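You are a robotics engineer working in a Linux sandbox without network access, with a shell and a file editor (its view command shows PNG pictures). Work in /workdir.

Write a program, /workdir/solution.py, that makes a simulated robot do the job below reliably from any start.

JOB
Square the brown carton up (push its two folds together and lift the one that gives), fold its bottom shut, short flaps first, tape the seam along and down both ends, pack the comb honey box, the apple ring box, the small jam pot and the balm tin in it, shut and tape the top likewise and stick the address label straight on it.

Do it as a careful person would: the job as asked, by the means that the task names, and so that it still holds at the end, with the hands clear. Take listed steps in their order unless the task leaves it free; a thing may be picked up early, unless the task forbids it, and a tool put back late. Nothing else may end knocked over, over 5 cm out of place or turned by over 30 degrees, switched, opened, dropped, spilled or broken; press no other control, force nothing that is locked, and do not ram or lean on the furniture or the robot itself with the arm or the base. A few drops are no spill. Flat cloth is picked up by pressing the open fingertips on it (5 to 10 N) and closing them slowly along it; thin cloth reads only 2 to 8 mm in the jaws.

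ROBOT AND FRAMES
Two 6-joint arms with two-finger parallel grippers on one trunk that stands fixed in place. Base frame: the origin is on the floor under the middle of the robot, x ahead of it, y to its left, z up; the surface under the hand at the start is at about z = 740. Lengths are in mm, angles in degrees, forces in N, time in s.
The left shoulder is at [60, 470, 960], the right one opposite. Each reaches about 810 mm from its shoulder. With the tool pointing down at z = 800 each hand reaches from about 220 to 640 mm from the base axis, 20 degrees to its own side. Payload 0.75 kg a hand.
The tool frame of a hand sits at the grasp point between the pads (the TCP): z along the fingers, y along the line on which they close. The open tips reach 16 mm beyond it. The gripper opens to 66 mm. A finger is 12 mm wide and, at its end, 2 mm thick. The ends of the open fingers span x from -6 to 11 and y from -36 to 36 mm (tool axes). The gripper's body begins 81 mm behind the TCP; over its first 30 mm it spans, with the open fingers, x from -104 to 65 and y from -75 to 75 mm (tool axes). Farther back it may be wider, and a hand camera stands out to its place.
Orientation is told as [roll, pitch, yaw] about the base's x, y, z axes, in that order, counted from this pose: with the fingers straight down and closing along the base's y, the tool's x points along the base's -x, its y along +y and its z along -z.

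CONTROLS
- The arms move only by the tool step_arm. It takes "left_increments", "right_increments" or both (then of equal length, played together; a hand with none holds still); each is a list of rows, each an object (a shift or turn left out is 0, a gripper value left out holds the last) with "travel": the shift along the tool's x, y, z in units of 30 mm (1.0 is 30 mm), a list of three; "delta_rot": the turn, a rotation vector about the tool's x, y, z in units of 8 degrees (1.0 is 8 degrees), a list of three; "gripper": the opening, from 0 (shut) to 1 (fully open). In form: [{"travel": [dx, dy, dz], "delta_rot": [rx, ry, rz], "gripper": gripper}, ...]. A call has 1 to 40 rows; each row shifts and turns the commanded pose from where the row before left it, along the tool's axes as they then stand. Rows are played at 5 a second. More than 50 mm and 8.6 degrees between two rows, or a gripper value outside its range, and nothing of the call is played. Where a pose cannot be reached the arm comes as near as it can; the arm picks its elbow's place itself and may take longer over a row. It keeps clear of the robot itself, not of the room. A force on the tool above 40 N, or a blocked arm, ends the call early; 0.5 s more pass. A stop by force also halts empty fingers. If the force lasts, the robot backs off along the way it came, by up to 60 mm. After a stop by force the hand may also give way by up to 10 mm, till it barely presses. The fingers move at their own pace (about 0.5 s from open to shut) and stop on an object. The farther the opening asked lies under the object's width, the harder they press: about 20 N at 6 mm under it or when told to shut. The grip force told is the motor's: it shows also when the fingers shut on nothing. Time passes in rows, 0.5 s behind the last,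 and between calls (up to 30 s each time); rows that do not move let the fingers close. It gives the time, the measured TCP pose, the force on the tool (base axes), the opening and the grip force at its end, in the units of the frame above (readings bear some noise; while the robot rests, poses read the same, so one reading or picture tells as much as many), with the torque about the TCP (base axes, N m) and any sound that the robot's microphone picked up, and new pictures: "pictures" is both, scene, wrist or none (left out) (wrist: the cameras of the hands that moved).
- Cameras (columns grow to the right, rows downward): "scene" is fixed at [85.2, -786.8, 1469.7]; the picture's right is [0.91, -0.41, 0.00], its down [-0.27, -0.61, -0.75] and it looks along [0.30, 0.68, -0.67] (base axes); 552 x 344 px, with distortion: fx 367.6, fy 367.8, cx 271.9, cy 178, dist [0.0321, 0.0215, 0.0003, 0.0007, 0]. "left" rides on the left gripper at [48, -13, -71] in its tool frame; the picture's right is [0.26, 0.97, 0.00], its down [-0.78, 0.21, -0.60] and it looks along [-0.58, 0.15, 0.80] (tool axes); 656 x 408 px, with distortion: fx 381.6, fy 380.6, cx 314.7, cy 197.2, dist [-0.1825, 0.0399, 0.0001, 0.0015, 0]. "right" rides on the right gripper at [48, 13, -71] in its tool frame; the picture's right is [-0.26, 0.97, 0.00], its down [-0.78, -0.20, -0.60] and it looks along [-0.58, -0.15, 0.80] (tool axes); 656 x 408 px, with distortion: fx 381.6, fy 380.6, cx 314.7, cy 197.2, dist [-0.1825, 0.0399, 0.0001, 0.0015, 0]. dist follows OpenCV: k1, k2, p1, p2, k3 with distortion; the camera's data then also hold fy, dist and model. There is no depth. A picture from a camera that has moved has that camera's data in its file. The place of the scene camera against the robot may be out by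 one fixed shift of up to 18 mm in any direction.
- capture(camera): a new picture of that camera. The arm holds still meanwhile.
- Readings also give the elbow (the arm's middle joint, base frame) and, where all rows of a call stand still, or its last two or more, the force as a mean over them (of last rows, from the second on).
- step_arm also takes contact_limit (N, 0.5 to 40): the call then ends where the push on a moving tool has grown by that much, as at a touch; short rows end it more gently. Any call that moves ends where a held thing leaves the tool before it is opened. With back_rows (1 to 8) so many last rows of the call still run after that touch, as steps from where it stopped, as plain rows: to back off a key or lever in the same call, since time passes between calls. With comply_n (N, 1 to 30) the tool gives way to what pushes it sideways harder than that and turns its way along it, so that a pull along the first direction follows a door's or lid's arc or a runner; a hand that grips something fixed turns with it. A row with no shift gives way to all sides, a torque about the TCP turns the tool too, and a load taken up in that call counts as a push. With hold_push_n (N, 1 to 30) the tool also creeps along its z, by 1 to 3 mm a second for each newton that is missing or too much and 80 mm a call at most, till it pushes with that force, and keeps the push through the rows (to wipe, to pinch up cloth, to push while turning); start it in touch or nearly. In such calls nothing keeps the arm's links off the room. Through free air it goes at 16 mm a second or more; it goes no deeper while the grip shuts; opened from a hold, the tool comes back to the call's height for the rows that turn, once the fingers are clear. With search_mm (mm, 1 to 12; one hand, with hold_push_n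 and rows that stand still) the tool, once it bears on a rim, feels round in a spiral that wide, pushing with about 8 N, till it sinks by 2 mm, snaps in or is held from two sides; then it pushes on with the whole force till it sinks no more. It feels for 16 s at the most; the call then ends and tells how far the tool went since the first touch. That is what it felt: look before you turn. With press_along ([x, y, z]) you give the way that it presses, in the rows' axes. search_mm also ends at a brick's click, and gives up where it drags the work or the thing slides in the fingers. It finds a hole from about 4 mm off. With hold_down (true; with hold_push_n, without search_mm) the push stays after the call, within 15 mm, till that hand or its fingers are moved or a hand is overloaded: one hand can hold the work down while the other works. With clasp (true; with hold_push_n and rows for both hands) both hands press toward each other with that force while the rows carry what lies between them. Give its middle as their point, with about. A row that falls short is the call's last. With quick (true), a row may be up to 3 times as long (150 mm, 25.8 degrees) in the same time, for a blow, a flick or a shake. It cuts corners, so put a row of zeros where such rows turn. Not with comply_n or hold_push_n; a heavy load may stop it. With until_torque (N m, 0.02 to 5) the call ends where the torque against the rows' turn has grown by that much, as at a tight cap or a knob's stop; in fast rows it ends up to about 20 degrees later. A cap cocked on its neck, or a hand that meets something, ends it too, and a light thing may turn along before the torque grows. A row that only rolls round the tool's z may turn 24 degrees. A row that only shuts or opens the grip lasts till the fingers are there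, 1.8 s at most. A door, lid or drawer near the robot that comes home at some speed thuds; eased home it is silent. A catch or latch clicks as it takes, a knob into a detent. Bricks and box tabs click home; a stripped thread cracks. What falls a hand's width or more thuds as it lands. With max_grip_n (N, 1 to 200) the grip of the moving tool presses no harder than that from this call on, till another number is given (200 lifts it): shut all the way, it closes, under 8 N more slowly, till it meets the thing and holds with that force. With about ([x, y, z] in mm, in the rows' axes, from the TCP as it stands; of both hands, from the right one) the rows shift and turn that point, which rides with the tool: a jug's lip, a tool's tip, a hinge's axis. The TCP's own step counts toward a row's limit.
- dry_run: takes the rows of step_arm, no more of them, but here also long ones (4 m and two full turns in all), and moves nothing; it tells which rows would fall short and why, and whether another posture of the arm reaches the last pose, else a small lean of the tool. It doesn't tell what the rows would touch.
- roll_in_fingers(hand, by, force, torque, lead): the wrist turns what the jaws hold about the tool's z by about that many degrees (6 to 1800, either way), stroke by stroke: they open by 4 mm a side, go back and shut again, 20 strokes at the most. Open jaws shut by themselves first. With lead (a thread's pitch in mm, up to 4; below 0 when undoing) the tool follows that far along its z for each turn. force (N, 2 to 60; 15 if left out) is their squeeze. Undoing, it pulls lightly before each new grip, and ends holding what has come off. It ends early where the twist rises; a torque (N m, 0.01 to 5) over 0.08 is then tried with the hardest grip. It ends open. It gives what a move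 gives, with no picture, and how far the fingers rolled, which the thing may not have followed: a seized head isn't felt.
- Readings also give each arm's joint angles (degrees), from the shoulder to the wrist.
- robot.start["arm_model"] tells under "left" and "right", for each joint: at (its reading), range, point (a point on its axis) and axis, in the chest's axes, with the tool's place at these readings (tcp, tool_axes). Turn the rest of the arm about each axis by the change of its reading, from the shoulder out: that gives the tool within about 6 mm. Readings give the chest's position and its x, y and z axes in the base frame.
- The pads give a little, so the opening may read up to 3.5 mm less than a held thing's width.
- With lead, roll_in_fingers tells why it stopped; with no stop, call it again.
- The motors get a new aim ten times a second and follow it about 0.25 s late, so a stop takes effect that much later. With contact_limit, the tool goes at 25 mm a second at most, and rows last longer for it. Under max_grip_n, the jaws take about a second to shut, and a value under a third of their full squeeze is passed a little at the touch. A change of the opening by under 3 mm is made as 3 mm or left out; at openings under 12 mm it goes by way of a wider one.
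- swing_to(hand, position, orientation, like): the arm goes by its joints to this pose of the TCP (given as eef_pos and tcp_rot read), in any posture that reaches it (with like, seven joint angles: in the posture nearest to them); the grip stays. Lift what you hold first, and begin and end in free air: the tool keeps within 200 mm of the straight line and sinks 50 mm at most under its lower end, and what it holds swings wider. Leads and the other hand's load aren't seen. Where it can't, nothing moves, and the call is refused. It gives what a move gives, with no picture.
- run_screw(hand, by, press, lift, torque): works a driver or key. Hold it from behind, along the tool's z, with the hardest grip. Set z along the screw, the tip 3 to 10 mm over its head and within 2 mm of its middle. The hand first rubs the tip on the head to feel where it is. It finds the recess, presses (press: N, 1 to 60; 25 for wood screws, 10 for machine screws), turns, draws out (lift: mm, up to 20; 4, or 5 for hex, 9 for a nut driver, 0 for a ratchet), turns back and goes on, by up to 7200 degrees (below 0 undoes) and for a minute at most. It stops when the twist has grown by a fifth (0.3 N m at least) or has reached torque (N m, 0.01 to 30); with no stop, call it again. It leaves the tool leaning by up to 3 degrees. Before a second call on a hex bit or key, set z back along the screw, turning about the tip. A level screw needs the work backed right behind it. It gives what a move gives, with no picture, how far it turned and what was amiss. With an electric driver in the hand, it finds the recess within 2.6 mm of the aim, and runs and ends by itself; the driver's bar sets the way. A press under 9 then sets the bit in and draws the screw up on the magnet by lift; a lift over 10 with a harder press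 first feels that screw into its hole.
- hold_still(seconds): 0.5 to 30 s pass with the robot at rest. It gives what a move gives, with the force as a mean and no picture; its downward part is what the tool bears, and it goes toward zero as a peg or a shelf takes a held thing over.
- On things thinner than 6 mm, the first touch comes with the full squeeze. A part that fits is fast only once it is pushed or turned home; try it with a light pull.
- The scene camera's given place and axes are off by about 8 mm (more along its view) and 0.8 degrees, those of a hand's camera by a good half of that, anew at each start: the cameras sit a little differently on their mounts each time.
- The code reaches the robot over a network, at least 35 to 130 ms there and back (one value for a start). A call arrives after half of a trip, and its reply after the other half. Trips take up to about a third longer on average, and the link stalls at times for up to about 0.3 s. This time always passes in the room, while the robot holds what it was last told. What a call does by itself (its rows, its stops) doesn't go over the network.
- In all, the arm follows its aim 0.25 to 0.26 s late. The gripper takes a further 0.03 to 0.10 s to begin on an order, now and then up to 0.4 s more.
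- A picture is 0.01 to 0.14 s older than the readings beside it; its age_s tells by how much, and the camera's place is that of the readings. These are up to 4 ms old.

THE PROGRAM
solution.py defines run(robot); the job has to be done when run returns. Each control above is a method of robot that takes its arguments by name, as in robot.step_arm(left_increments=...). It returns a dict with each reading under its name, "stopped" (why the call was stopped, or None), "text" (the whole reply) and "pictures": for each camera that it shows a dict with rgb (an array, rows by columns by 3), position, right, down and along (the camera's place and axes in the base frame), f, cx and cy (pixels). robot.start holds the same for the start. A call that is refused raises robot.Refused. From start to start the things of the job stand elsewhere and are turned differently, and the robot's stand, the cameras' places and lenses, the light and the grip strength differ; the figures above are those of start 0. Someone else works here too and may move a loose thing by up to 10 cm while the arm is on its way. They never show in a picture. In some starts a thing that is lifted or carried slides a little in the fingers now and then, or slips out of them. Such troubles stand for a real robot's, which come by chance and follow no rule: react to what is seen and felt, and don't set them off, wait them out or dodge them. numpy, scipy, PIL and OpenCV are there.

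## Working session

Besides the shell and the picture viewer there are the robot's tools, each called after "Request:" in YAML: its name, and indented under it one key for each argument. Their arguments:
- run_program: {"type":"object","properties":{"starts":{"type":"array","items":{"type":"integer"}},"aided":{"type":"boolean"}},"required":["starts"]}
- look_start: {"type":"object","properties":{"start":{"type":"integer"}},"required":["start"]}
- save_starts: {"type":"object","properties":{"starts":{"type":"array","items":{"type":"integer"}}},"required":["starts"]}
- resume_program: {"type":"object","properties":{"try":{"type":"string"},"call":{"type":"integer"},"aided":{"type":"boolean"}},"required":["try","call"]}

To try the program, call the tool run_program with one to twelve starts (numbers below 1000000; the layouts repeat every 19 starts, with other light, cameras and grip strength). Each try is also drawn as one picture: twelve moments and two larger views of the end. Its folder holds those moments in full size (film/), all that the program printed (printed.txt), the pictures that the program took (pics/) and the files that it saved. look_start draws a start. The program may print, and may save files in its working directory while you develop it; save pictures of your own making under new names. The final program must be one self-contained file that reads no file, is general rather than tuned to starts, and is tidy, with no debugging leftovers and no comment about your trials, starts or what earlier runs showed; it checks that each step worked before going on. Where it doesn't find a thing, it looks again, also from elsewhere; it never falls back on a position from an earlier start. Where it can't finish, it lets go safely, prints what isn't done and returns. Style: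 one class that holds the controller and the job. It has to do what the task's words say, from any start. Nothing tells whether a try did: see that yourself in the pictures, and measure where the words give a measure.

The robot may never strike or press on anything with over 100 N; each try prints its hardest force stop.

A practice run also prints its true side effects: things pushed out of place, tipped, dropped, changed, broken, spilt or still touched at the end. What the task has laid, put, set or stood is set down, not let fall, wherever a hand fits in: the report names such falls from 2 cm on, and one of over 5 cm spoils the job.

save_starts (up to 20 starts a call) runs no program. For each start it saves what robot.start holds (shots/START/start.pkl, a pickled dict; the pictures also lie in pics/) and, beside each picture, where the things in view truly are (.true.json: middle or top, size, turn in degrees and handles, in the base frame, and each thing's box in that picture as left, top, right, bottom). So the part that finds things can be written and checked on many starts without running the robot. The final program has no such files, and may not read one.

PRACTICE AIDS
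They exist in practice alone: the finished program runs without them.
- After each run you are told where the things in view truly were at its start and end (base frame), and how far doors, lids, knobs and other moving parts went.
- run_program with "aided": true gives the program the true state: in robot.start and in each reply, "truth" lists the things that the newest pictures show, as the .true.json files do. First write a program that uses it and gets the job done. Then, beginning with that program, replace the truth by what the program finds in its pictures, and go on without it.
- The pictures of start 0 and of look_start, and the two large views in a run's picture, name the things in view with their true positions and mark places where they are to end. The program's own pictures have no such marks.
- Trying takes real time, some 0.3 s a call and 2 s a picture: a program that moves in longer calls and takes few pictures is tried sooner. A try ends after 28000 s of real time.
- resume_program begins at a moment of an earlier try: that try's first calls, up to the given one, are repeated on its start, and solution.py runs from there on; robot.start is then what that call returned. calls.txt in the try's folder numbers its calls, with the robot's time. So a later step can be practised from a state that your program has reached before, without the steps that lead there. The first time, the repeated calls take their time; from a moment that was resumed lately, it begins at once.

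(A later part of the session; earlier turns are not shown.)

Request:
run_program:
  starts: [114,119,132,52,74,120,122,123,124,42]
  aided: true

```text
start 114: the program ran to its end; ended at 1142 s after 413 calls; force stops 0; side effects: none; picture: runs/073_start114/film.png
truly, at the start (base frame, mm): brown carton middle [358.0, -195.0, 742.0], turned -90.0 degrees; comb honey box middle [294.0, -3.0, 755.0], turned -97.0 degrees; brown carton inside top [313.0, -195.0, 828.0], turned -90.0 degrees; apple ring box middle [444.0, 189.0, 758.0], turned 153.0 degrees; small jam pot middle [253.0, 130.0, 759.0], turned -90.0 degrees; balm tin middle [337.0, 169.0, 753.0], turned -168.0 degrees; address label middle [503.0, 50.0, 815.0], turned -90.0 degrees; brown carton front top flap middle [452.0, -195.0, 742.0], turned to 0.0 degrees (shut 90.0, open 0.0); brown carton left top flap middle [448.0, -160.0, 749.0], turned to 0.0 degrees (shut 90.0, open 0.0); brown carton back top flap middle [452.0, -365.0, 752.0], turned to 0.0 degrees (shut 90.0, open 0.0); brown carton left wall middle [358.0, -160.0, 749.0], turned to 2.0 degrees (shut 90.0, open 0.0); brown carton back wall middle [358.0, -365.0, 752.0], turned to 178.0 degrees (shut 90.0, open 0.0); brown carton right top flap middle [448.0, -400.0, 745.0], turned to -0.0 degrees (shut 90.0, open 0.0); brown carton right wall middle [358.0, -400.0, 745.0], turned to 2.0 degrees (shut 90.0, open 0.0); brown carton front bottom flap middle [264.0, -195.0, 742.0], turned to 0.0 degrees (shut 90.0, open 0.0); brown carton left bottom flap middle [268.0, -160.0, 749.0], turned to 0.0 degrees (shut 90.0, open 0.0)
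truly, at the end (base frame, mm): brown carton middle [445.0, -172.0, 792.0], turned -72.0 degrees; address label middle [410.0, -189.0, 845.0], turned -163.0 degrees; brown carton right top flap middle [386.0, -276.0, 839.0], turned to 89.8 degrees (shut 90.0, open 0.0); brown carton back top flap middle [323.0, -217.0, 843.0], turned to 90.1 degrees (shut 90.0, open 0.0); brown carton front top flap middle [404.0, -185.0, 843.0], turned to 90.1 degrees (shut 90.0, open 0.0); brown carton right wall middle [400.0, -317.0, 792.0], turned to 87.7 degrees (shut 90.0, open 0.0); brown carton back wall middle [282.0, -230.0, 792.0], turned to 92.3 degrees (shut 90.0, open 0.0); brown carton left top flap middle [341.0, -125.0, 839.0], turned to 89.8 degrees (shut 90.0, open 0.0); label feeder middle [529.0, 50.0, 777.0], turned -90.0 degrees; brown carton left wall middle [327.0, -85.0, 792.0], turned to 87.7 degrees (shut 90.0, open 0.0); red tape gun middle [405.0, -631.0, 769.0], turned 8.0 degrees
truly, parts that move: brown carton front top flap turns from 90 (shut) to 0 (open) degrees: 0 at the start, -3.8 to 90.2 on the way, 90.1 at the end; brown carton left top flap turns from 90 (shut) to 0 (open) degrees: 0 at the start, 0 to 98.1 on the way, 89.8 at the end; brown carton back top flap turns from 90 (shut) to 0 (open) degrees: 0 at the start, -0.8 to 90.3 on the way, 90.1 at the end; brown carton left wall turns from 90 (shut) to 0 (open) degrees: 2 at the start, 2 to 135 on the way, 87.7 at the end; brown carton back wall turns from 90 (shut) to 0 (open) degrees: 178 at the start, 45 to 178 on the way, 92.3 at the end; brown carton right top flap turns from 90 (shut) to 0 (open) degrees: -0 at the start, -0 to 96.5 on the way, 89.8 at the end; brown carton right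 wall turns from 90 (shut) to 0 (open) degrees: 2 at the start, 2 to 104.1 on the way, 87.7 at the end; brown carton front bottom flap turns from 90 (shut) to 0 (open) degrees: 0 at the start, -1.5 to 90.3 on the way, 90 at the end

start 119: the program ran to its end; ended at 1434 s after 518 calls; force stops 0; side effects: none; picture: runs/073_start119/film.png
truly, at the start (base frame, mm): brown carton middle [358.0, -145.0, 742.0], turned -90.0 degrees; comb honey box middle [253.0, 70.0, 755.0], turned -87.0 degrees; brown carton inside top [313.0, -145.0, 828.0], turned -90.0 degrees; apple ring box middle [380.0, 79.0, 758.0], turned 174.0 degrees; small jam pot middle [292.0, 238.0, 759.0], turned 8.0 degrees; balm tin middle [435.0, 207.0, 753.0], turned -171.0 degrees; address label middle [503.0, 100.0, 815.0], turned -90.0 degrees; label feeder middle [529.0, 100.0, 777.0], turned -90.0 degrees; brown carton left wall middle [358.0, -110.0, 749.0], turned to 2.0 degrees (shut 90.0, open 0.0); brown carton left bottom flap middle [268.0, -110.0, 749.0], turned to 0.0 degrees (shut 90.0, open 0.0); brown carton front bottom flap middle [264.0, -145.0, 742.0], turned to 0.0 degrees (shut 90.0, open 0.0); brown carton left top flap middle [448.0, -110.0, 749.0], turned to 0.0 degrees (shut 90.0, open 0.0); brown carton front top flap middle [452.0, -145.0, 742.0], turned to 0.0 degrees (shut 90.0, open 0.0); brown carton back wall middle [358.0, -315.0, 752.0], turned to 178.0 degrees (shut 90.0, open 0.0); brown carton back bottom flap middle [264.0, -315.0, 752.0], turned to 0.0 degrees (shut 90.0, open 0.0); brown carton back top flap middle [452.0, -315.0, 752.0], turned to 0.0 degrees (shut 90.0, open 0.0)
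truly, at the end (base frame, mm): brown carton middle [448.0, -170.0, 792.0], turned -70.0 degrees; address label middle [408.0, -189.0, 845.0], turned -161.0 degrees; brown carton right top flap middle [394.0, -277.0, 839.0], turned to 89.8 degrees (shut 90.0, open 0.0); brown carton back top flap middle [328.0, -221.0, 843.0], turned to 90.1 degrees (shut 90.0, open 0.0); brown carton front top flap middle [408.0, -185.0, 843.0], turned to 90.1 degrees (shut 90.0, open 0.0); brown carton right wall middle [410.0, -317.0, 792.0], turned to 87.7 degrees (shut 90.0, open 0.0); brown carton back wall middle [287.0, -236.0, 792.0], turned to 92.3 degrees (shut 90.0, open 0.0); brown carton left top flap middle [342.0, -128.0, 839.0], turned to 89.8 degrees (shut 90.0, open 0.0); label feeder middle [529.0, 100.0, 777.0], turned -90.0 degrees; red tape gun middle [398.0, -576.0, 769.0], turned 8.0 degrees; brown carton left wall middle [326.0, -88.0, 792.0], turned to 87.7 degrees (shut 90.0, open 0.0)
truly, parts that move: brown carton left wall turns from 90 (shut) to 0 (open) degrees: 2 at the start, 2 to 132 on the way, 87.7 at the end; brown carton left bottom flap turns from 90 (shut) to 0 (open) degrees: 0 at the start, 0 to 96.6 on the way, 89.7 at the end; brown carton front bottom flap turns from 90 (shut) to 0 (open) degrees: 0 at the start, -0.1 to 90.3 on the way, 90 at the end; brown carton left top flap turns from 90 (shut) to 0 (open) degrees: 0 at the start, 0 to 90 on the way, 89.8 at the end; brown carton front top flap turns from 90 (shut) to 0 (open) degrees: 0 at the start, -3.8 to 90.1 on the way, 90.1 at the end; brown carton back wall turns from 90 (shut) to 0 (open) degrees: 178 at the start, 48 to 178 on the way, 92.3 at the end; brown carton back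 bottom flap turns from 90 (shut) to 0 (open) degrees: 0 at the start, -2.2 to 90.3 on the way, 90 at the end; brown carton back top flap turns from 90 (shut) to 0 (open) degrees: 0 at the start, -0.3 to 90.3 on the way, 90.1 at the end

start 132: the program ran to its end; ended at 713 s after 254 calls; force stops 1, the hardest at 48 N; side effects: none; picture: runs/073_start132/film.png
truly, at the start (base frame, mm): brown carton middle [358.0, -195.0, 742.0], turned -90.0 degrees; comb honey box middle [299.0, 5.0, 755.0], turned -4.0 degrees; brown carton inside top [313.0, -195.0, 828.0], turned -90.0 degrees; apple ring box middle [407.0, 37.0, 758.0], turned -71.0 degrees; small jam pot middle [415.0, 214.0, 759.0], turned 76.0 degrees; balm tin middle [308.0, 152.0, 753.0], turned 162.0 degrees; address label middle [503.0, 50.0, 815.0], turned -90.0 degrees; brown carton left wall middle [358.0, -160.0, 749.0], turned to 2.0 degrees (shut 90.0, open 0.0); brown carton back wall middle [358.0, -365.0, 752.0], turned to 178.0 degrees (shut 90.0, open 0.0); brown carton front bottom flap middle [264.0, -195.0, 742.0], turned to 0.0 degrees (shut 90.0, open 0.0); brown carton left bottom flap middle [268.0, -160.0, 749.0], turned to 0.0 degrees (shut 90.0, open 0.0); brown carton back bottom flap middle [264.0, -365.0, 752.0], turned to 0.0 degrees (shut 90.0, open 0.0); brown carton left top flap middle [448.0, -160.0, 749.0], turned to 0.0 degrees (shut 90.0, open 0.0); brown carton front top flap middle [452.0, -195.0, 742.0], turned to 0.0 degrees (shut 90.0, open 0.0); brown carton back top flap middle [452.0, -365.0, 752.0], turned to 0.0 degrees (shut 90.0, open 0.0); brown carton right wall middle [358.0, -400.0, 745.0], turned to 2.0 degrees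 (shut 90.0, open 0.0)
truly, at the end (base frame, mm): brown carton middle [460.0, -171.0, 792.0], turned -69.0 degrees; comb honey box middle [408.0, -137.0, 762.0], turned 110.0 degrees; apple ring box middle [250.0, -13.0, 758.0], turned -137.0 degrees; small jam pot middle [415.0, 214.0, 759.0], turned 76.0 degrees; balm tin middle [308.0, 152.0, 753.0], turned 162.0 degrees; address label middle [503.0, 50.0, 815.0], turned -90.0 degrees; brown carton left top flap middle [335.0, -90.0, 882.0], turned to -0.0 degrees (shut 90.0, open 0.0); brown carton left wall middle [335.0, -90.0, 792.0], turned to 88.9 degrees (shut 90.0, open 0.0); brown carton left bottom flap middle [352.0, -130.0, 746.0], turned to 89.8 degrees (shut 90.0, open 0.0); brown carton front top flap middle [460.0, -171.0, 886.0], turned to 0.1 degrees (shut 90.0, open 0.0); label feeder middle [529.0, 50.0, 777.0], turned -90.0 degrees; brown carton back top flap middle [300.0, -237.0, 886.0], turned to 0.4 degrees (shut 90.0, open 0.0); brown carton back wall middle [300.0, -237.0, 792.0], turned to 91.1 degrees (shut 90.0, open 0.0); brown carton front bottom flap middle [420.0, -187.0, 742.0], turned to 90.1 degrees (shut 90.0, open 0.0); brown carton back bottom flap middle [340.0, -221.0, 742.0], turned to 90.1 degrees (shut 90.0, open 0.0); brown carton right bottom flap middle [408.0, -277.0, 746.0], turned to 89.8 degrees (shut 90.0, open 0.0)
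truly, parts that move: brown carton left wall turns from 90 (shut) to 0 (open) degrees: 2 at the start, 2 to 135 on the way, 88.9 at the end; brown carton back wall turns from 90 (shut) to 0 (open) degrees: 178 at the start, 45 to 178 on the way, 91.1 at the end; brown carton front bottom flap turns from 90 (shut) to 0 (open) degrees: 0 at the start, 0 to 90.3 on the way, 90.1 at the end; brown carton left bottom flap turns from 90 (shut) to 0 (open) degrees: 0 at the start, 0 to 96.9 on the way, 89.8 at the end; brown carton back bottom flap turns from 90 (shut) to 0 (open) degrees: 0 at the start, -2.3 to 90.3 on the way, 90.1 at the end; brown carton left top flap turns from 90 (shut) to 0 (open) degrees: 0 at the start, 0 to 0 on the way, -0 at the end; brown carton front top flap turns from 90 (shut) to 0 (open) degrees: 0 at the start, -3.4 to 3.5 on the way, 0.1 at the end; brown carton back top flap turns from 90 (shut) to 0 (open) degrees: 0 at the start, -0.3 to 2.6 on the way, 0.4 at the end

start 52: the program ran to its end; ended at 607 s after 193 calls; force stops 0; side effects: parcel gun is still touched; picture: runs/073_start52/film.png
truly, at the start (base frame, mm): comb honey box middle [276.0, 1.0, 755.0], turned -122.0 degrees; brown carton inside top [281.0, -242.0, 828.0], turned -62.0 degrees; apple ring box middle [246.0, 182.0, 758.0], turned 151.0 degrees; small jam pot middle [367.0, 118.0, 759.0], turned -156.0 degrees; balm tin middle [451.0, 234.0, 753.0], turned 2.0 degrees; address label middle [490.0, 75.0, 815.0], turned -86.0 degrees; brown carton back top flap middle [482.0, -328.0, 752.0], turned to 0.0 degrees (shut 90.0, open 0.0); brown carton back wall middle [399.0, -372.0, 752.0], turned to 178.0 degrees (shut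 90.0, open 0.0); brown carton right wall middle [416.0, -403.0, 745.0], turned to 2.0 degrees (shut 90.0, open 0.0); label feeder middle [516.0, 76.0, 777.0], turned -86.0 degrees; brown carton back bottom flap middle [316.0, -415.0, 752.0], turned to 0.0 degrees (shut 90.0, open 0.0); brown carton front top flap middle [404.0, -178.0, 742.0], turned to 0.0 degrees (shut 90.0, open 0.0); leaflet middle [727.0, -230.0, 873.0], turned -94.0 degrees; red tape gun middle [354.0, -590.0, 769.0], turned 14.0 degrees; brown carton left top flap middle [384.0, -149.0, 749.0], turned to 0.0 degrees (shut 90.0, open 0.0); brown carton left wall middle [304.0, -190.0, 749.0], turned to 2.0 degrees (shut 90.0, open 0.0)
truly, at the end (base frame, mm): brown carton middle [342.0, -247.0, 876.0], turned -53.0 degrees; comb honey box middle [276.0, 1.0, 755.0], turned -122.0 degrees; brown carton inside top [412.0, -195.0, 921.0], turned -53.0 degrees; apple ring box middle [246.0, 182.0, 758.0], turned 151.0 degrees; small jam pot middle [367.0, 118.0, 759.0], turned -156.0 degrees; balm tin middle [451.0, 234.0, 753.0], turned 2.0 degrees; address label middle [490.0, 75.0, 815.0], turned -86.0 degrees; brown carton right bottom flap middle [460.0, -259.0, 923.0], turned to 89.9 degrees (shut 90.0, open 0.0); brown carton front bottom flap middle [377.0, -221.0, 927.0], turned to 90.2 degrees (shut 90.0, open 0.0); brown carton right wall middle [485.0, -294.0, 876.0], turned to 89.2 degrees (shut 90.0, open 0.0); brown carton back bottom flap middle [448.0, -171.0, 927.0], turned to 90.2 degrees (shut 90.0, open 0.0); brown carton left bottom flap middle [365.0, -133.0, 923.0], turned to 89.9 degrees (shut 90.0, open 0.0); brown carton back wall middle [483.0, -145.0, 876.0], turned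 to 90.8 degrees (shut 90.0, open 0.0); brown carton right top flap middle [485.0, -294.0, 787.0], turned to 0.0 degrees (shut 90.0, open 0.0); brown carton left wall middle [340.0, -98.0, 876.0], turned to 89.2 degrees (shut 90.0, open 0.0); brown carton front top flap middle [342.0, -247.0, 783.0], turned to 0.8 degrees (shut 90.0, open 0.0)
truly, parts that move: brown carton back top flap turns from 90 (shut) to 0 (open) degrees: 0 at the start, 0 to 2.1 on the way, 0.3 at the end; brown carton back wall turns from 90 (shut) to 0 (open) degrees: 178 at the start, 45 to 178 on the way, 90.8 at the end; brown carton right wall turns from 90 (shut) to 0 (open) degrees: 2 at the start, 2 to 127 on the way, 89.2 at the end; brown carton back bottom flap turns from 90 (shut) to 0 (open) degrees: 0 at the start, -2 to 90.3 on the way, 90.2 at the end; brown carton front top flap turns from 90 (shut) to 0 (open) degrees: 0 at the start, -3 to 3 on the way, 0.8 at the end; brown carton left top flap turns from 90 (shut) to 0 (open) degrees: 0 at the start, -1.3 to 0 on the way, -1.2 at the end; brown carton left wall turns from 90 (shut) to 0 (open) degrees: 2 at the start, 2 to 135 on the way, 89.2 at the end; brown carton front bottom flap turns from 90 (shut) to 0 (open) degrees: 0 at the start, 0 to 90.3 on the way, 90.2 at the end

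start 74: the program ran to its end; ended at 1094 s after 370 calls; force stops 0; side effects: none; picture: runs/073_start74/film.png
truly, at the start (base frame, mm): brown carton middle [316.0, -241.0, 742.0], turned -61.0 degrees; comb honey box middle [268.0, 29.0, 755.0], turned -77.0 degrees; brown carton inside top [277.0, -262.0, 828.0], turned -61.0 degrees; apple ring box middle [372.0, 75.0, 758.0], turned 63.0 degrees; small jam pot middle [285.0, 141.0, 759.0], turned -8.0 degrees; balm tin middle [500.0, 156.0, 753.0], turned -61.0 degrees; address label middle [514.0, 23.0, 815.0], turned -109.0 degrees; brown carton back top flap middle [480.0, -345.0, 752.0], turned to 0.0 degrees (shut 90.0, open 0.0); brown carton back wall middle [398.0, -390.0, 752.0], turned to 178.0 degrees (shut 90.0, open 0.0); brown carton front top flap middle [399.0, -196.0, 742.0], turned to 0.0 degrees (shut 90.0, open 0.0); brown carton left top flap middle [379.0, -167.0, 749.0], turned to 0.0 degrees (shut 90.0, open 0.0); brown carton left wall middle [300.0, -210.0, 749.0], turned to 2.0 degrees (shut 90.0, open 0.0); brown carton back bottom flap middle [315.0, -435.0, 752.0], turned to 0.0 degrees (shut 90.0, open 0.0); label feeder middle [539.0, 15.0, 777.0], turned -109.0 degrees; leaflet middle [704.0, -297.0, 873.0], turned -92.0 degrees; brown carton front bottom flap middle [234.0, -286.0, 742.0], turned to 0.0 degrees (shut 90.0, open 0.0)
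truly, at the end (base frame, mm): brown carton middle [276.0, -197.0, 876.0], turned -67.0 degrees; comb honey box middle [268.0, 29.0, 755.0], turned -77.0 degrees; brown carton inside top [356.0, -163.0, 921.0], turned -67.0 degrees; apple ring box middle [372.0, 75.0, 758.0], turned 63.0 degrees; small jam pot middle [285.0, 141.0, 759.0], turned -8.0 degrees; balm tin middle [500.0, 156.0, 753.0], turned -61.0 degrees; address label middle [514.0, 23.0, 815.0], turned -109.0 degrees; brown carton right bottom flap middle [390.0, -237.0, 923.0], turned to 89.9 degrees (shut 90.0, open 0.0); brown carton right wall middle [405.0, -278.0, 876.0], turned to 87.7 degrees (shut 90.0, open 0.0); brown carton front bottom flap middle [316.0, -180.0, 927.0], turned to 90.2 degrees (shut 90.0, open 0.0); brown carton back bottom flap middle [399.0, -152.0, 927.0], turned to 90.2 degrees (shut 90.0, open 0.0); brown carton left bottom flap middle [325.0, -94.0, 923.0], turned to 89.9 degrees (shut 90.0, open 0.0); brown carton left wall middle [310.0, -53.0, 876.0], turned to 87.7 degrees (shut 90.0, open 0.0); brown carton back wall middle [438.0, -135.0, 876.0], turned to 92.3 degrees (shut 90.0, open 0.0); red tape gun middle [486.0, -385.0, 827.0], turned 71.0 degrees; brown carton right top flap middle [405.0, -277.0, 787.0], turned to 0.7 degrees (shut 90.0, open 0.0)
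truly, parts that move: brown carton back top flap turns from 90 (shut) to 0 (open) degrees: 0 at the start, -0.7 to 2.3 on the way, 1.3 at the end; brown carton back wall turns from 90 (shut) to 0 (open) degrees: 178 at the start, 47.9 to 178 on the way, 92.3 at the end; brown carton front top flap turns from 90 (shut) to 0 (open) degrees: 0 at the start, -2.9 to 3.5 on the way, 0.5 at the end; brown carton left top flap turns from 90 (shut) to 0 (open) degrees: 0 at the start, 0 to 0 on the way, -0 at the end; brown carton left wall turns from 90 (shut) to 0 (open) degrees: 2 at the start, 2 to 132.1 on the way, 87.7 at the end; brown carton back bottom flap turns from 90 (shut) to 0 (open) degrees: 0 at the start, -2.2 to 90.3 on the way, 90.2 at the end; brown carton front bottom flap turns from 90 (shut) to 0 (open) degrees: 0 at the start, -1.5 to 90.3 on the way, 90.2 at the end; brown carton left bottom flap turns from 90 (shut) to 0 (open) degrees: 0 at the start, 0 to 94.9 on the way, 89.9 at the end

start 120: the program ran to its end; ended at 694 s after 238 calls; force stops 1, the hardest at 51 N; side effects: none; picture: runs/073_start120/film.png
truly, at the start (base frame, mm): brown carton middle [360.0, -194.0, 742.0], turned -96.0 degrees; comb honey box middle [378.0, 58.0, 755.0], turned -106.0 degrees; brown carton inside top [315.0, -189.0, 828.0], turned -96.0 degrees; apple ring box middle [258.0, 269.0, 758.0], turned 93.0 degrees; small jam pot middle [231.0, -19.0, 759.0], turned -93.0 degrees; balm tin middle [225.0, 62.0, 753.0], turned 27.0 degrees; address label middle [506.0, 46.0, 815.0], turned -61.0 degrees; brown carton back wall middle [342.0, -363.0, 752.0], turned to 178.0 degrees (shut 90.0, open 0.0); brown carton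 left wall middle [364.0, -159.0, 749.0], turned to 2.0 degrees (shut 90.0, open 0.0); brown carton back top flap middle [435.0, -373.0, 752.0], turned to 0.0 degrees (shut 90.0, open 0.0); brown carton front top flap middle [453.0, -204.0, 742.0], turned to 0.0 degrees (shut 90.0, open 0.0); brown carton left top flap middle [453.0, -169.0, 749.0], turned to 0.0 degrees (shut 90.0, open 0.0); brown carton back bottom flap middle [248.0, -353.0, 752.0], turned to 0.0 degrees (shut 90.0, open 0.0); brown carton front bottom flap middle [266.0, -184.0, 742.0], turned to 0.0 degrees (shut 90.0, open 0.0); brown carton left bottom flap middle [274.0, -149.0, 749.0], turned to 0.0 degrees (shut 90.0, open 0.0); label feeder middle [529.0, 58.0, 777.0], turned -61.0 degrees
truly, at the end (base frame, mm): brown carton middle [276.0, -207.0, 876.0], turned -68.0 degrees; comb honey box middle [378.0, 58.0, 755.0], turned -106.0 degrees; brown carton inside top [357.0, -175.0, 921.0], turned -68.0 degrees; apple ring box middle [258.0, 269.0, 758.0], turned 93.0 degrees; small jam pot middle [228.0, -17.0, 759.0], turned -98.0 degrees; balm tin middle [225.0, 62.0, 753.0], turned 27.0 degrees; address label middle [506.0, 46.0, 815.0], turned -61.0 degrees; brown carton right bottom flap middle [388.0, -250.0, 923.0], turned to 89.9 degrees (shut 90.0, open 0.0); brown carton right wall middle [403.0, -290.0, 876.0], turned to 88.5 degrees (shut 90.0, open 0.0); brown carton front bottom flap middle [316.0, -191.0, 927.0], turned to 90.2 degrees (shut 90.0, open 0.0); brown carton back bottom flap middle [399.0, -163.0, 927.0], turned to 90.2 degrees (shut 90.0, open 0.0); brown carton left bottom flap middle [328.0, -104.0, 923.0], turned to 89.9 degrees (shut 90.0, open 0.0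); brown carton back wall middle [439.0, -147.0, 876.0], turned to 91.5 degrees (shut 90.0, open 0.0); brown carton right top flap middle [402.0, -290.0, 787.0], turned to 0.8 degrees (shut 90.0, open 0.0); brown carton left wall middle [313.0, -64.0, 876.0], turned to 88.5 degrees (shut 90.0, open 0.0); brown carton front top flap middle [277.0, -207.0, 783.0], turned to 0.5 degrees (shut 90.0, open 0.0)
truly, parts that move: brown carton back wall turns from 90 (shut) to 0 (open) degrees: 178 at the start, 45.3 to 178 on the way, 91.5 at the end; brown carton left wall turns from 90 (shut) to 0 (open) degrees: 2 at the start, 2 to 134.7 on the way, 88.5 at the end; brown carton back top flap turns from 90 (shut) to 0 (open) degrees: 0 at the start, 0 to 2 on the way, 1.1 at the end; brown carton front top flap turns from 90 (shut) to 0 (open) degrees: 0 at the start, -3.1 to 3.1 on the way, 0.5 at the end; brown carton left top flap turns from 90 (shut) to 0 (open) degrees: 0 at the start, 0 to 0.1 on the way, 0.1 at the end; brown carton back bottom flap turns from 90 (shut) to 0 (open) degrees: 0 at the start, -3.2 to 90.3 on the way, 90.2 at the end; brown carton front bottom flap turns from 90 (shut) to 0 (open) degrees: 0 at the start, -0.3 to 90.3 on the way, 90.2 at the end; brown carton left bottom flap turns from 90 (shut) to 0 (open) degrees: 0 at the start, 0 to 92.2 on the way, 89.9 at the end

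start 122: the program ran to its end; ended at 723 s after 239 calls; force stops 0; side effects: parcel gun on the floor; picture: runs/073_start122/film.png
truly, at the start (base frame, mm): brown carton middle [375.0, -170.0, 742.0], turned -70.0 degrees; comb honey box middle [359.0, 90.0, 755.0], turned -89.0 degrees; brown carton inside top [333.0, -185.0, 828.0], turned -70.0 degrees; apple ring box middle [442.0, 56.0, 758.0], turned -71.0 degrees; small jam pot middle [336.0, 205.0, 759.0], turned 107.0 degrees; balm tin middle [434.0, 209.0, 753.0], turned 89.0 degrees; address label middle [570.0, 88.0, 815.0], turned -68.0 degrees; brown carton back wall middle [432.0, -330.0, 752.0], turned to 178.0 degrees (shut 90.0, open 0.0); brown carton back top flap middle [520.0, -298.0, 752.0], turned to 0.0 degrees (shut 90.0, open 0.0); brown carton right wall middle [444.0, -363.0, 745.0], turned to 2.0 degrees (shut 90.0, open 0.0); brown carton right top flap middle [528.0, -333.0, 745.0], turned to -0.0 degrees (shut 90.0, open 0.0); brown carton back bottom flap middle [343.0, -361.0, 752.0], turned to 0.0 degrees (shut 90.0, open 0.0); brown carton right bottom flap middle [359.0, -393.0, 745.0], turned to -0.0 degrees (shut 90.0, open 0.0); brown carton front top flap middle [463.0, -138.0, 742.0], turned to 0.0 degrees (shut 90.0, open 0.0); brown carton left wall middle [363.0, -137.0, 749.0], turned to 2.0 degrees (shut 90.0, open 0.0); brown carton left top flap middle [448.0, -107.0, 749.0], turned to 0.0 degrees (shut 90.0, open 0.0)
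truly, at the end (base frame, mm): brown carton middle [307.0, -238.0, 876.0], turned -67.0 degrees; comb honey box middle [359.0, 90.0, 755.0], turned -89.0 degrees; brown carton inside top [387.0, -203.0, 921.0], turned -67.0 degrees; apple ring box middle [442.0, 56.0, 758.0], turned -71.0 degrees; small jam pot middle [336.0, 205.0, 759.0], turned 107.0 degrees; balm tin middle [434.0, 209.0, 753.0], turned 89.0 degrees; address label middle [570.0, 88.0, 815.0], turned -68.0 degrees; brown carton right bottom flap middle [419.0, -276.0, 923.0], turned to 89.9 degrees (shut 90.0, open 0.0); brown carton front bottom flap middle [347.0, -221.0, 927.0], turned to 90.2 degrees (shut 90.0, open 0.0); brown carton right wall middle [436.0, -316.0, 876.0], turned to 89.3 degrees (shut 90.0, open 0.0); brown carton back bottom flap middle [428.0, -188.0, 927.0], turned to 90.2 degrees (shut 90.0, open 0.0); brown carton left bottom flap middle [356.0, -132.0, 923.0], turned to 89.9 degrees (shut 90.0, open 0.0); brown carton back wall middle [467.0, -170.0, 876.0], turned to 90.7 degrees (shut 90.0, open 0.0); brown carton right top flap middle [436.0, -316.0, 787.0], turned to 0.0 degrees (shut 90.0, open 0.0); brown carton left wall middle [339.0, -92.0, 876.0], turned to 89.3 degrees (shut 90.0, open 0.0); brown carton front top flap middle [307.0, -238.0, 783.0], turned to 0.0 degrees (shut 90.0, open 0.0)
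truly, parts that move: brown carton back wall turns from 90 (shut) to 0 (open) degrees: 178 at the start, 45 to 178 on the way, 90.7 at the end; brown carton back top flap turns from 90 (shut) to 0 (open) degrees: 0 at the start, -0.3 to 2.5 on the way, 2.1 at the end; brown carton right wall turns from 90 (shut) to 0 (open) degrees: 2 at the start, 2 to 135 on the way, 89.3 at the end; brown carton right top flap turns from 90 (shut) to 0 (open) degrees: -0 at the start, -0 to -0 on the way, 0 at the end; brown carton back bottom flap turns from 90 (shut) to 0 (open) degrees: 0 at the start, -2.2 to 90.3 on the way, 90.2 at the end; brown carton right bottom flap turns from 90 (shut) to 0 (open) degrees: -0 at the start, -0 to 96.6 on the way, 89.9 at the end; brown carton front top flap turns from 90 (shut) to 0 (open) degrees: 0 at the start, -3.3 to 4 on the way, 0 at the end; brown carton left wall turns from 90 (shut) to 0 (open) degrees: 2 at the start, 2 to 135 on the way, 89.3 at the end

start 123: the program ran to its end; ended at 685 s after 218 calls; force stops 0; side effects: none; picture: runs/073_start123/film.png
truly, at the start (base frame, mm): brown carton middle [358.0, -145.0, 742.0], turned -90.0 degrees; comb honey box middle [360.0, 163.0, 755.0], turned 179.0 degrees; brown carton inside top [313.0, -145.0, 828.0], turned -90.0 degrees; apple ring box middle [274.0, 66.0, 758.0], turned -8.0 degrees; small jam pot middle [397.0, 267.0, 759.0], turned 163.0 degrees; balm tin middle [474.0, 223.0, 753.0], turned 88.0 degrees; address label middle [503.0, 100.0, 815.0], turned -90.0 degrees; brown carton left wall middle [358.0, -110.0, 749.0], turned to 2.0 degrees (shut 90.0, open 0.0); brown carton left bottom flap middle [268.0, -110.0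, 749.0], turned to 0.0 degrees (shut 90.0, open 0.0); brown carton front bottom flap middle [264.0, -145.0, 742.0], turned to 0.0 degrees (shut 90.0, open 0.0); brown carton left top flap middle [448.0, -110.0, 749.0], turned to 0.0 degrees (shut 90.0, open 0.0); brown carton front top flap middle [452.0, -145.0, 742.0], turned to 0.0 degrees (shut 90.0, open 0.0); brown carton back wall middle [358.0, -315.0, 752.0], turned to 178.0 degrees (shut 90.0, open 0.0); brown carton back bottom flap middle [264.0, -315.0, 752.0], turned to 0.0 degrees (shut 90.0, open 0.0); brown carton back top flap middle [452.0, -315.0, 752.0], turned to 0.0 degrees (shut 90.0, open 0.0); brown carton right wall middle [358.0, -350.0, 745.0], turned to 2.0 degrees (shut 90.0, open 0.0)
truly, at the end (base frame, mm): brown carton middle [278.0, -160.0, 876.0], turned -51.0 degrees; brown carton inside top [346.0, -106.0, 921.0], turned -51.0 degrees; address label middle [503.0, 100.0, 815.0], turned -90.0 degrees; brown carton right bottom flap middle [398.0, -169.0, 923.0], turned to 89.9 degrees (shut 90.0, open 0.0); brown carton right wall middle [424.0, -204.0, 876.0], turned to 87.7 degrees (shut 90.0, open 0.0); brown carton front bottom flap middle [312.0, -133.0, 927.0], turned to 90.2 degrees (shut 90.0, open 0.0); brown carton left bottom flap middle [298.0, -48.0, 923.0], turned to 89.9 degrees (shut 90.0, open 0.0); brown carton left wall middle [272.0, -13.0, 876.0], turned to 87.7 degrees (shut 90.0, open 0.0); brown carton back bottom flap middle [384.0, -84.0, 927.0], turned to 90.2 degrees (shut 90.0, open 0.0); brown carton back wall middle [418.0, -57.0, 876.0], turned to 92.3 degrees (shut 90.0, open 0.0); red tape gun middle [477.0, -388.0, 767.0], turned 79.0 degrees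; brown carton right top flap middle [423.0, -203.0, 787.0], turned to 0.6 degrees (shut 90.0, open 0.0); brown carton left top flap middle [272.0, -13.0, 787.0], turned to -0.0 degrees (shut 90.0, open 0.0); label feeder middle [529.0, 100.0, 777.0], turned -90.0 degrees; brown carton front top flap middle [278.0, -160.0, 783.0], turned to 0.4 degrees (shut 90.0, open 0.0); brown carton back top flap middle [417.0, -57.0, 783.0], turned to 1.4 degrees (shut 90.0, open 0.0)
truly, parts that move: brown carton left wall turns from 90 (shut) to 0 (open) degrees: 2 at the start, 2 to 132.6 on the way, 87.7 at the end; brown carton left bottom flap turns from 90 (shut) to 0 (open) degrees: 0 at the start, 0 to 94.6 on the way, 89.9 at the end; brown carton front bottom flap turns from 90 (shut) to 0 (open) degrees: 0 at the start, -1.5 to 90.3 on the way, 90.2 at the end; brown carton left top flap turns from 90 (shut) to 0 (open) degrees: 0 at the start, 0 to 0 on the way, -0 at the end; brown carton front top flap turns from 90 (shut) to 0 (open) degrees: 0 at the start, -3.7 to 3.2 on the way, 0.4 at the end; brown carton back wall turns from 90 (shut) to 0 (open) degrees: 178 at the start, 47.4 to 178 on the way, 92.3 at the end; brown carton back bottom flap turns from 90 (shut) to 0 (open) degrees: 0 at the start, -2.3 to 90.3 on the way, 90.2 at the end; brown carton back top flap turns from 90 (shut) to 0 (open) degrees: 0 at the start, -0.3 to 2.3 on the way, 1.4 at the end

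start 124: the program ran to its end; ended at 528 s after 184 calls; force stops 0; side effects: none; picture: runs/073_start124/film.png
truly, at the start (base frame, mm): brown carton middle [446.0, -108.0, 742.0], turned -95.0 degrees; comb honey box middle [247.0, 149.0, 755.0], turned -67.0 degrees; brown carton inside top [401.0, -104.0, 828.0], turned -95.0 degrees; apple ring box middle [388.0, 98.0, 758.0], turned -163.0 degrees; small jam pot middle [265.0, 49.0, 759.0], turned 26.0 degrees; balm tin middle [372.0, 335.0, 753.0], turned 168.0 degrees; address label middle [523.0, 155.0, 815.0], turned -78.0 degrees; brown carton front bottom flap middle [352.0, -99.0, 742.0], turned to 0.0 degrees (shut 90.0, open 0.0); brown carton back bottom flap middle [336.0, -268.0, 752.0], turned to 0.0 degrees (shut 90.0, open 0.0); brown carton left bottom flap middle [359.0, -64.0, 749.0], turned to 0.0 degrees (shut 90.0, open 0.0); brown carton right bottom flap middle [336.0, -304.0, 745.0], turned to -0.0 degrees (shut 90.0, open 0.0); brown carton back wall middle [429.0, -277.0, 752.0], turned to 178.0 degrees (shut 90.0, open 0.0); brown carton left wall middle [449.0, -73.0, 749.0], turned to 2.0 degrees (shut 90.0, open 0.0); brown carton right wall middle [426.0, -312.0, 745.0], turned to 2.0 degrees (shut 90.0, open 0.0); brown carton front top flap middle [539.0, -117.0, 742.0], turned to 0.0 degrees (shut 90.0, open 0.0); brown carton left top flap middle [538.0, -82.0, 749.0], turned to 0.0 degrees (shut 90.0, open 0.0)
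truly, at the end (base frame, mm): brown carton middle [301.0, -222.0, 876.0], turned -64.0 degrees; comb honey box middle [247.0, 149.0, 755.0], turned -67.0 degrees; brown carton inside top [379.0, -184.0, 921.0], turned -64.0 degrees; apple ring box middle [388.0, 98.0, 758.0], turned -163.0 degrees; small jam pot middle [265.0, 49.0, 759.0], turned 26.0 degrees; balm tin middle [372.0, 335.0, 753.0], turned 168.0 degrees; address label middle [523.0, 155.0, 815.0], turned -78.0 degrees; brown carton right bottom flap middle [416.0, -256.0, 923.0], turned to 89.9 degrees (shut 90.0, open 0.0); brown carton front bottom flap middle [340.0, -203.0, 927.0], turned to 90.2 degrees (shut 90.0, open 0.0); brown carton right wall middle [434.0, -295.0, 876.0], turned to 88.4 degrees (shut 90.0, open 0.0); brown carton back bottom flap middle [420.0, -169.0, 927.0], turned to 90.2 degrees (shut 90.0, open 0.0); brown carton left bottom flap middle [344.0, -116.0, 923.0], turned to 89.9 degrees (shut 90.0, open 0.0); brown carton back wall middle [459.0, -150.0, 876.0], turned to 91.6 degrees (shut 90.0, open 0.0); brown carton right top flap middle [434.0, -295.0, 787.0], turned to 0.0 degrees (shut 90.0, open 0.0); brown carton left wall middle [326.0, -77.0, 876.0], turned to 88.4 degrees (shut 90.0, open 0.0); brown carton front top flap middle [302.0, -222.0, 783.0], turned to 1.5 degrees (shut 90.0, open 0.0)
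truly, parts that move: brown carton front bottom flap turns from 90 (shut) to 0 (open) degrees: 0 at the start, -1.5 to 90.3 on the way, 90.2 at the end; brown carton back bottom flap turns from 90 (shut) to 0 (open) degrees: 0 at the start, -2.2 to 90.3 on the way, 90.2 at the end; brown carton left bottom flap turns from 90 (shut) to 0 (open) degrees: 0 at the start, -0.1 to 95.8 on the way, 89.9 at the end; brown carton right bottom flap turns from 90 (shut) to 0 (open) degrees: -0 at the start, -0 to 95.4 on the way, 89.9 at the end; brown carton back wall turns from 90 (shut) to 0 (open) degrees: 178 at the start, 46.8 to 178 on the way, 91.6 at the end; brown carton left wall turns from 90 (shut) to 0 (open) degrees: 2 at the start, 2 to 133.2 on the way, 88.4 at the end; brown carton right wall turns from 90 (shut) to 0 (open) degrees: 2 at the start, 2 to 133.2 on the way, 88.4 at the end; brown carton front top flap turns from 90 (shut) to 0 (open) degrees: 0 at the start, -3.1 to 2.5 on the way, 1.5 at the end

start 42: the program ran to its end; ended at 1042 s after 345 calls; force stops 0; side effects: none; picture: runs/073_start42/film.png
truly, at the start (base frame, mm): brown carton middle [353.0, -30.0, 742.0], turned -80.0 degrees; comb honey box middle [284.0, 190.0, 755.0], turned -106.0 degrees; brown carton inside top [309.0, -38.0, 828.0], turned -80.0 degrees; apple ring box middle [388.0, 170.0, 758.0], turned -43.0 degrees; small jam pot middle [535.0, 312.0, 759.0], turned 150.0 degrees; balm tin middle [410.0, 352.0, 753.0], turned -178.0 degrees; address label middle [568.0, 189.0, 815.0], turned -88.0 degrees; brown carton left wall middle [347.0, 4.0, 749.0], turned to 2.0 degrees (shut 90.0, open 0.0); brown carton left bottom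 flap middle [259.0, -12.0, 749.0], turned to 0.0 degrees (shut 90.0, open 0.0); brown carton left top flap middle [436.0, 20.0, 749.0], turned to 0.0 degrees (shut 90.0, open 0.0); brown carton front bottom flap middle [261.0, -47.0, 742.0], turned to 0.0 degrees (shut 90.0, open 0.0); brown carton front top flap middle [446.0, -14.0, 742.0], turned to 0.0 degrees (shut 90.0, open 0.0); brown carton back wall middle [383.0, -198.0, 752.0], turned to 178.0 degrees (shut 90.0, open 0.0); brown carton back bottom flap middle [291.0, -214.0, 752.0], turned to 0.0 degrees (shut 90.0, open 0.0); brown carton back top flap middle [476.0, -181.0, 752.0], turned to 0.0 degrees (shut 90.0, open 0.0); brown carton right wall middle [390.0, -232.0, 745.0], turned to 2.0 degrees (shut 90.0, open 0.0)
truly, at the end (base frame, mm): brown carton middle [274.0, -171.0, 876.0], turned -52.0 degrees; brown carton inside top [342.0, -118.0, 921.0], turned -52.0 degrees; apple ring box middle [388.0, 170.0, 758.0], turned -43.0 degrees; small jam pot middle [535.0, 312.0, 759.0], turned 150.0 degrees; balm tin middle [410.0, 352.0, 753.0], turned -178.0 degrees; address label middle [568.0, 189.0, 815.0], turned -88.0 degrees; brown carton right bottom flap middle [392.0, -180.0, 923.0], turned to 89.9 degrees (shut 90.0, open 0.0); brown carton right wall middle [418.0, -215.0, 876.0], turned to 89.4 degrees (shut 90.0, open 0.0); brown carton front bottom flap middle [308.0, -145.0, 927.0], turned to 90.2 degrees (shut 90.0, open 0.0); brown carton left bottom flap middle [294.0, -57.0, 923.0], turned to 89.9 degrees (shut 90.0, open 0.0); brown carton left wall middle [268.0, -22.0, 876.0], turned to 89.4 degrees (shut 90.0, open 0.0); brown carton back bottom flap middle [378.0, -92.0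, 927.0], turned to 90.2 degrees (shut 90.0, open 0.0); brown carton back wall middle [412.0, -66.0, 876.0], turned to 90.6 degrees (shut 90.0, open 0.0); brown carton right top flap middle [417.0, -214.0, 787.0], turned to 0.6 degrees (shut 90.0, open 0.0); red tape gun middle [481.0, -365.0, 767.0], turned 80.0 degrees; brown carton left top flap middle [268.0, -22.0, 787.0], turned to -0.1 degrees (shut 90.0, open 0.0)
truly, parts that move: brown carton left wall turns from 90 (shut) to 0 (open) degrees: 2 at the start, 2 to 135 on the way, 89.4 at the end; brown carton left bottom flap turns from 90 (shut) to 0 (open) degrees: 0 at the start, 0 to 96.4 on the way, 89.9 at the end; brown carton left top flap turns from 90 (shut) to 0 (open) degrees: 0 at the start, -0.1 to 0 on the way, -0.1 at the end; brown carton front bottom flap turns from 90 (shut) to 0 (open) degrees: 0 at the start, -0.3 to 90.3 on the way, 90.2 at the end; brown carton front top flap turns from 90 (shut) to 0 (open) degrees: 0 at the start, -2.4 to 3.9 on the way, 0.3 at the end; brown carton back wall turns from 90 (shut) to 0 (open) degrees: 178 at the start, 45 to 178 on the way, 90.6 at the end; brown carton back bottom flap turns from 90 (shut) to 0 (open) degrees: 0 at the start, -2.2 to 90.3 on the way, 90.2 at the end; brown carton back top flap turns from 90 (shut) to 0 (open) degrees: 0 at the start, -1.1 to 2.9 on the way, 0.8 at the end
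```

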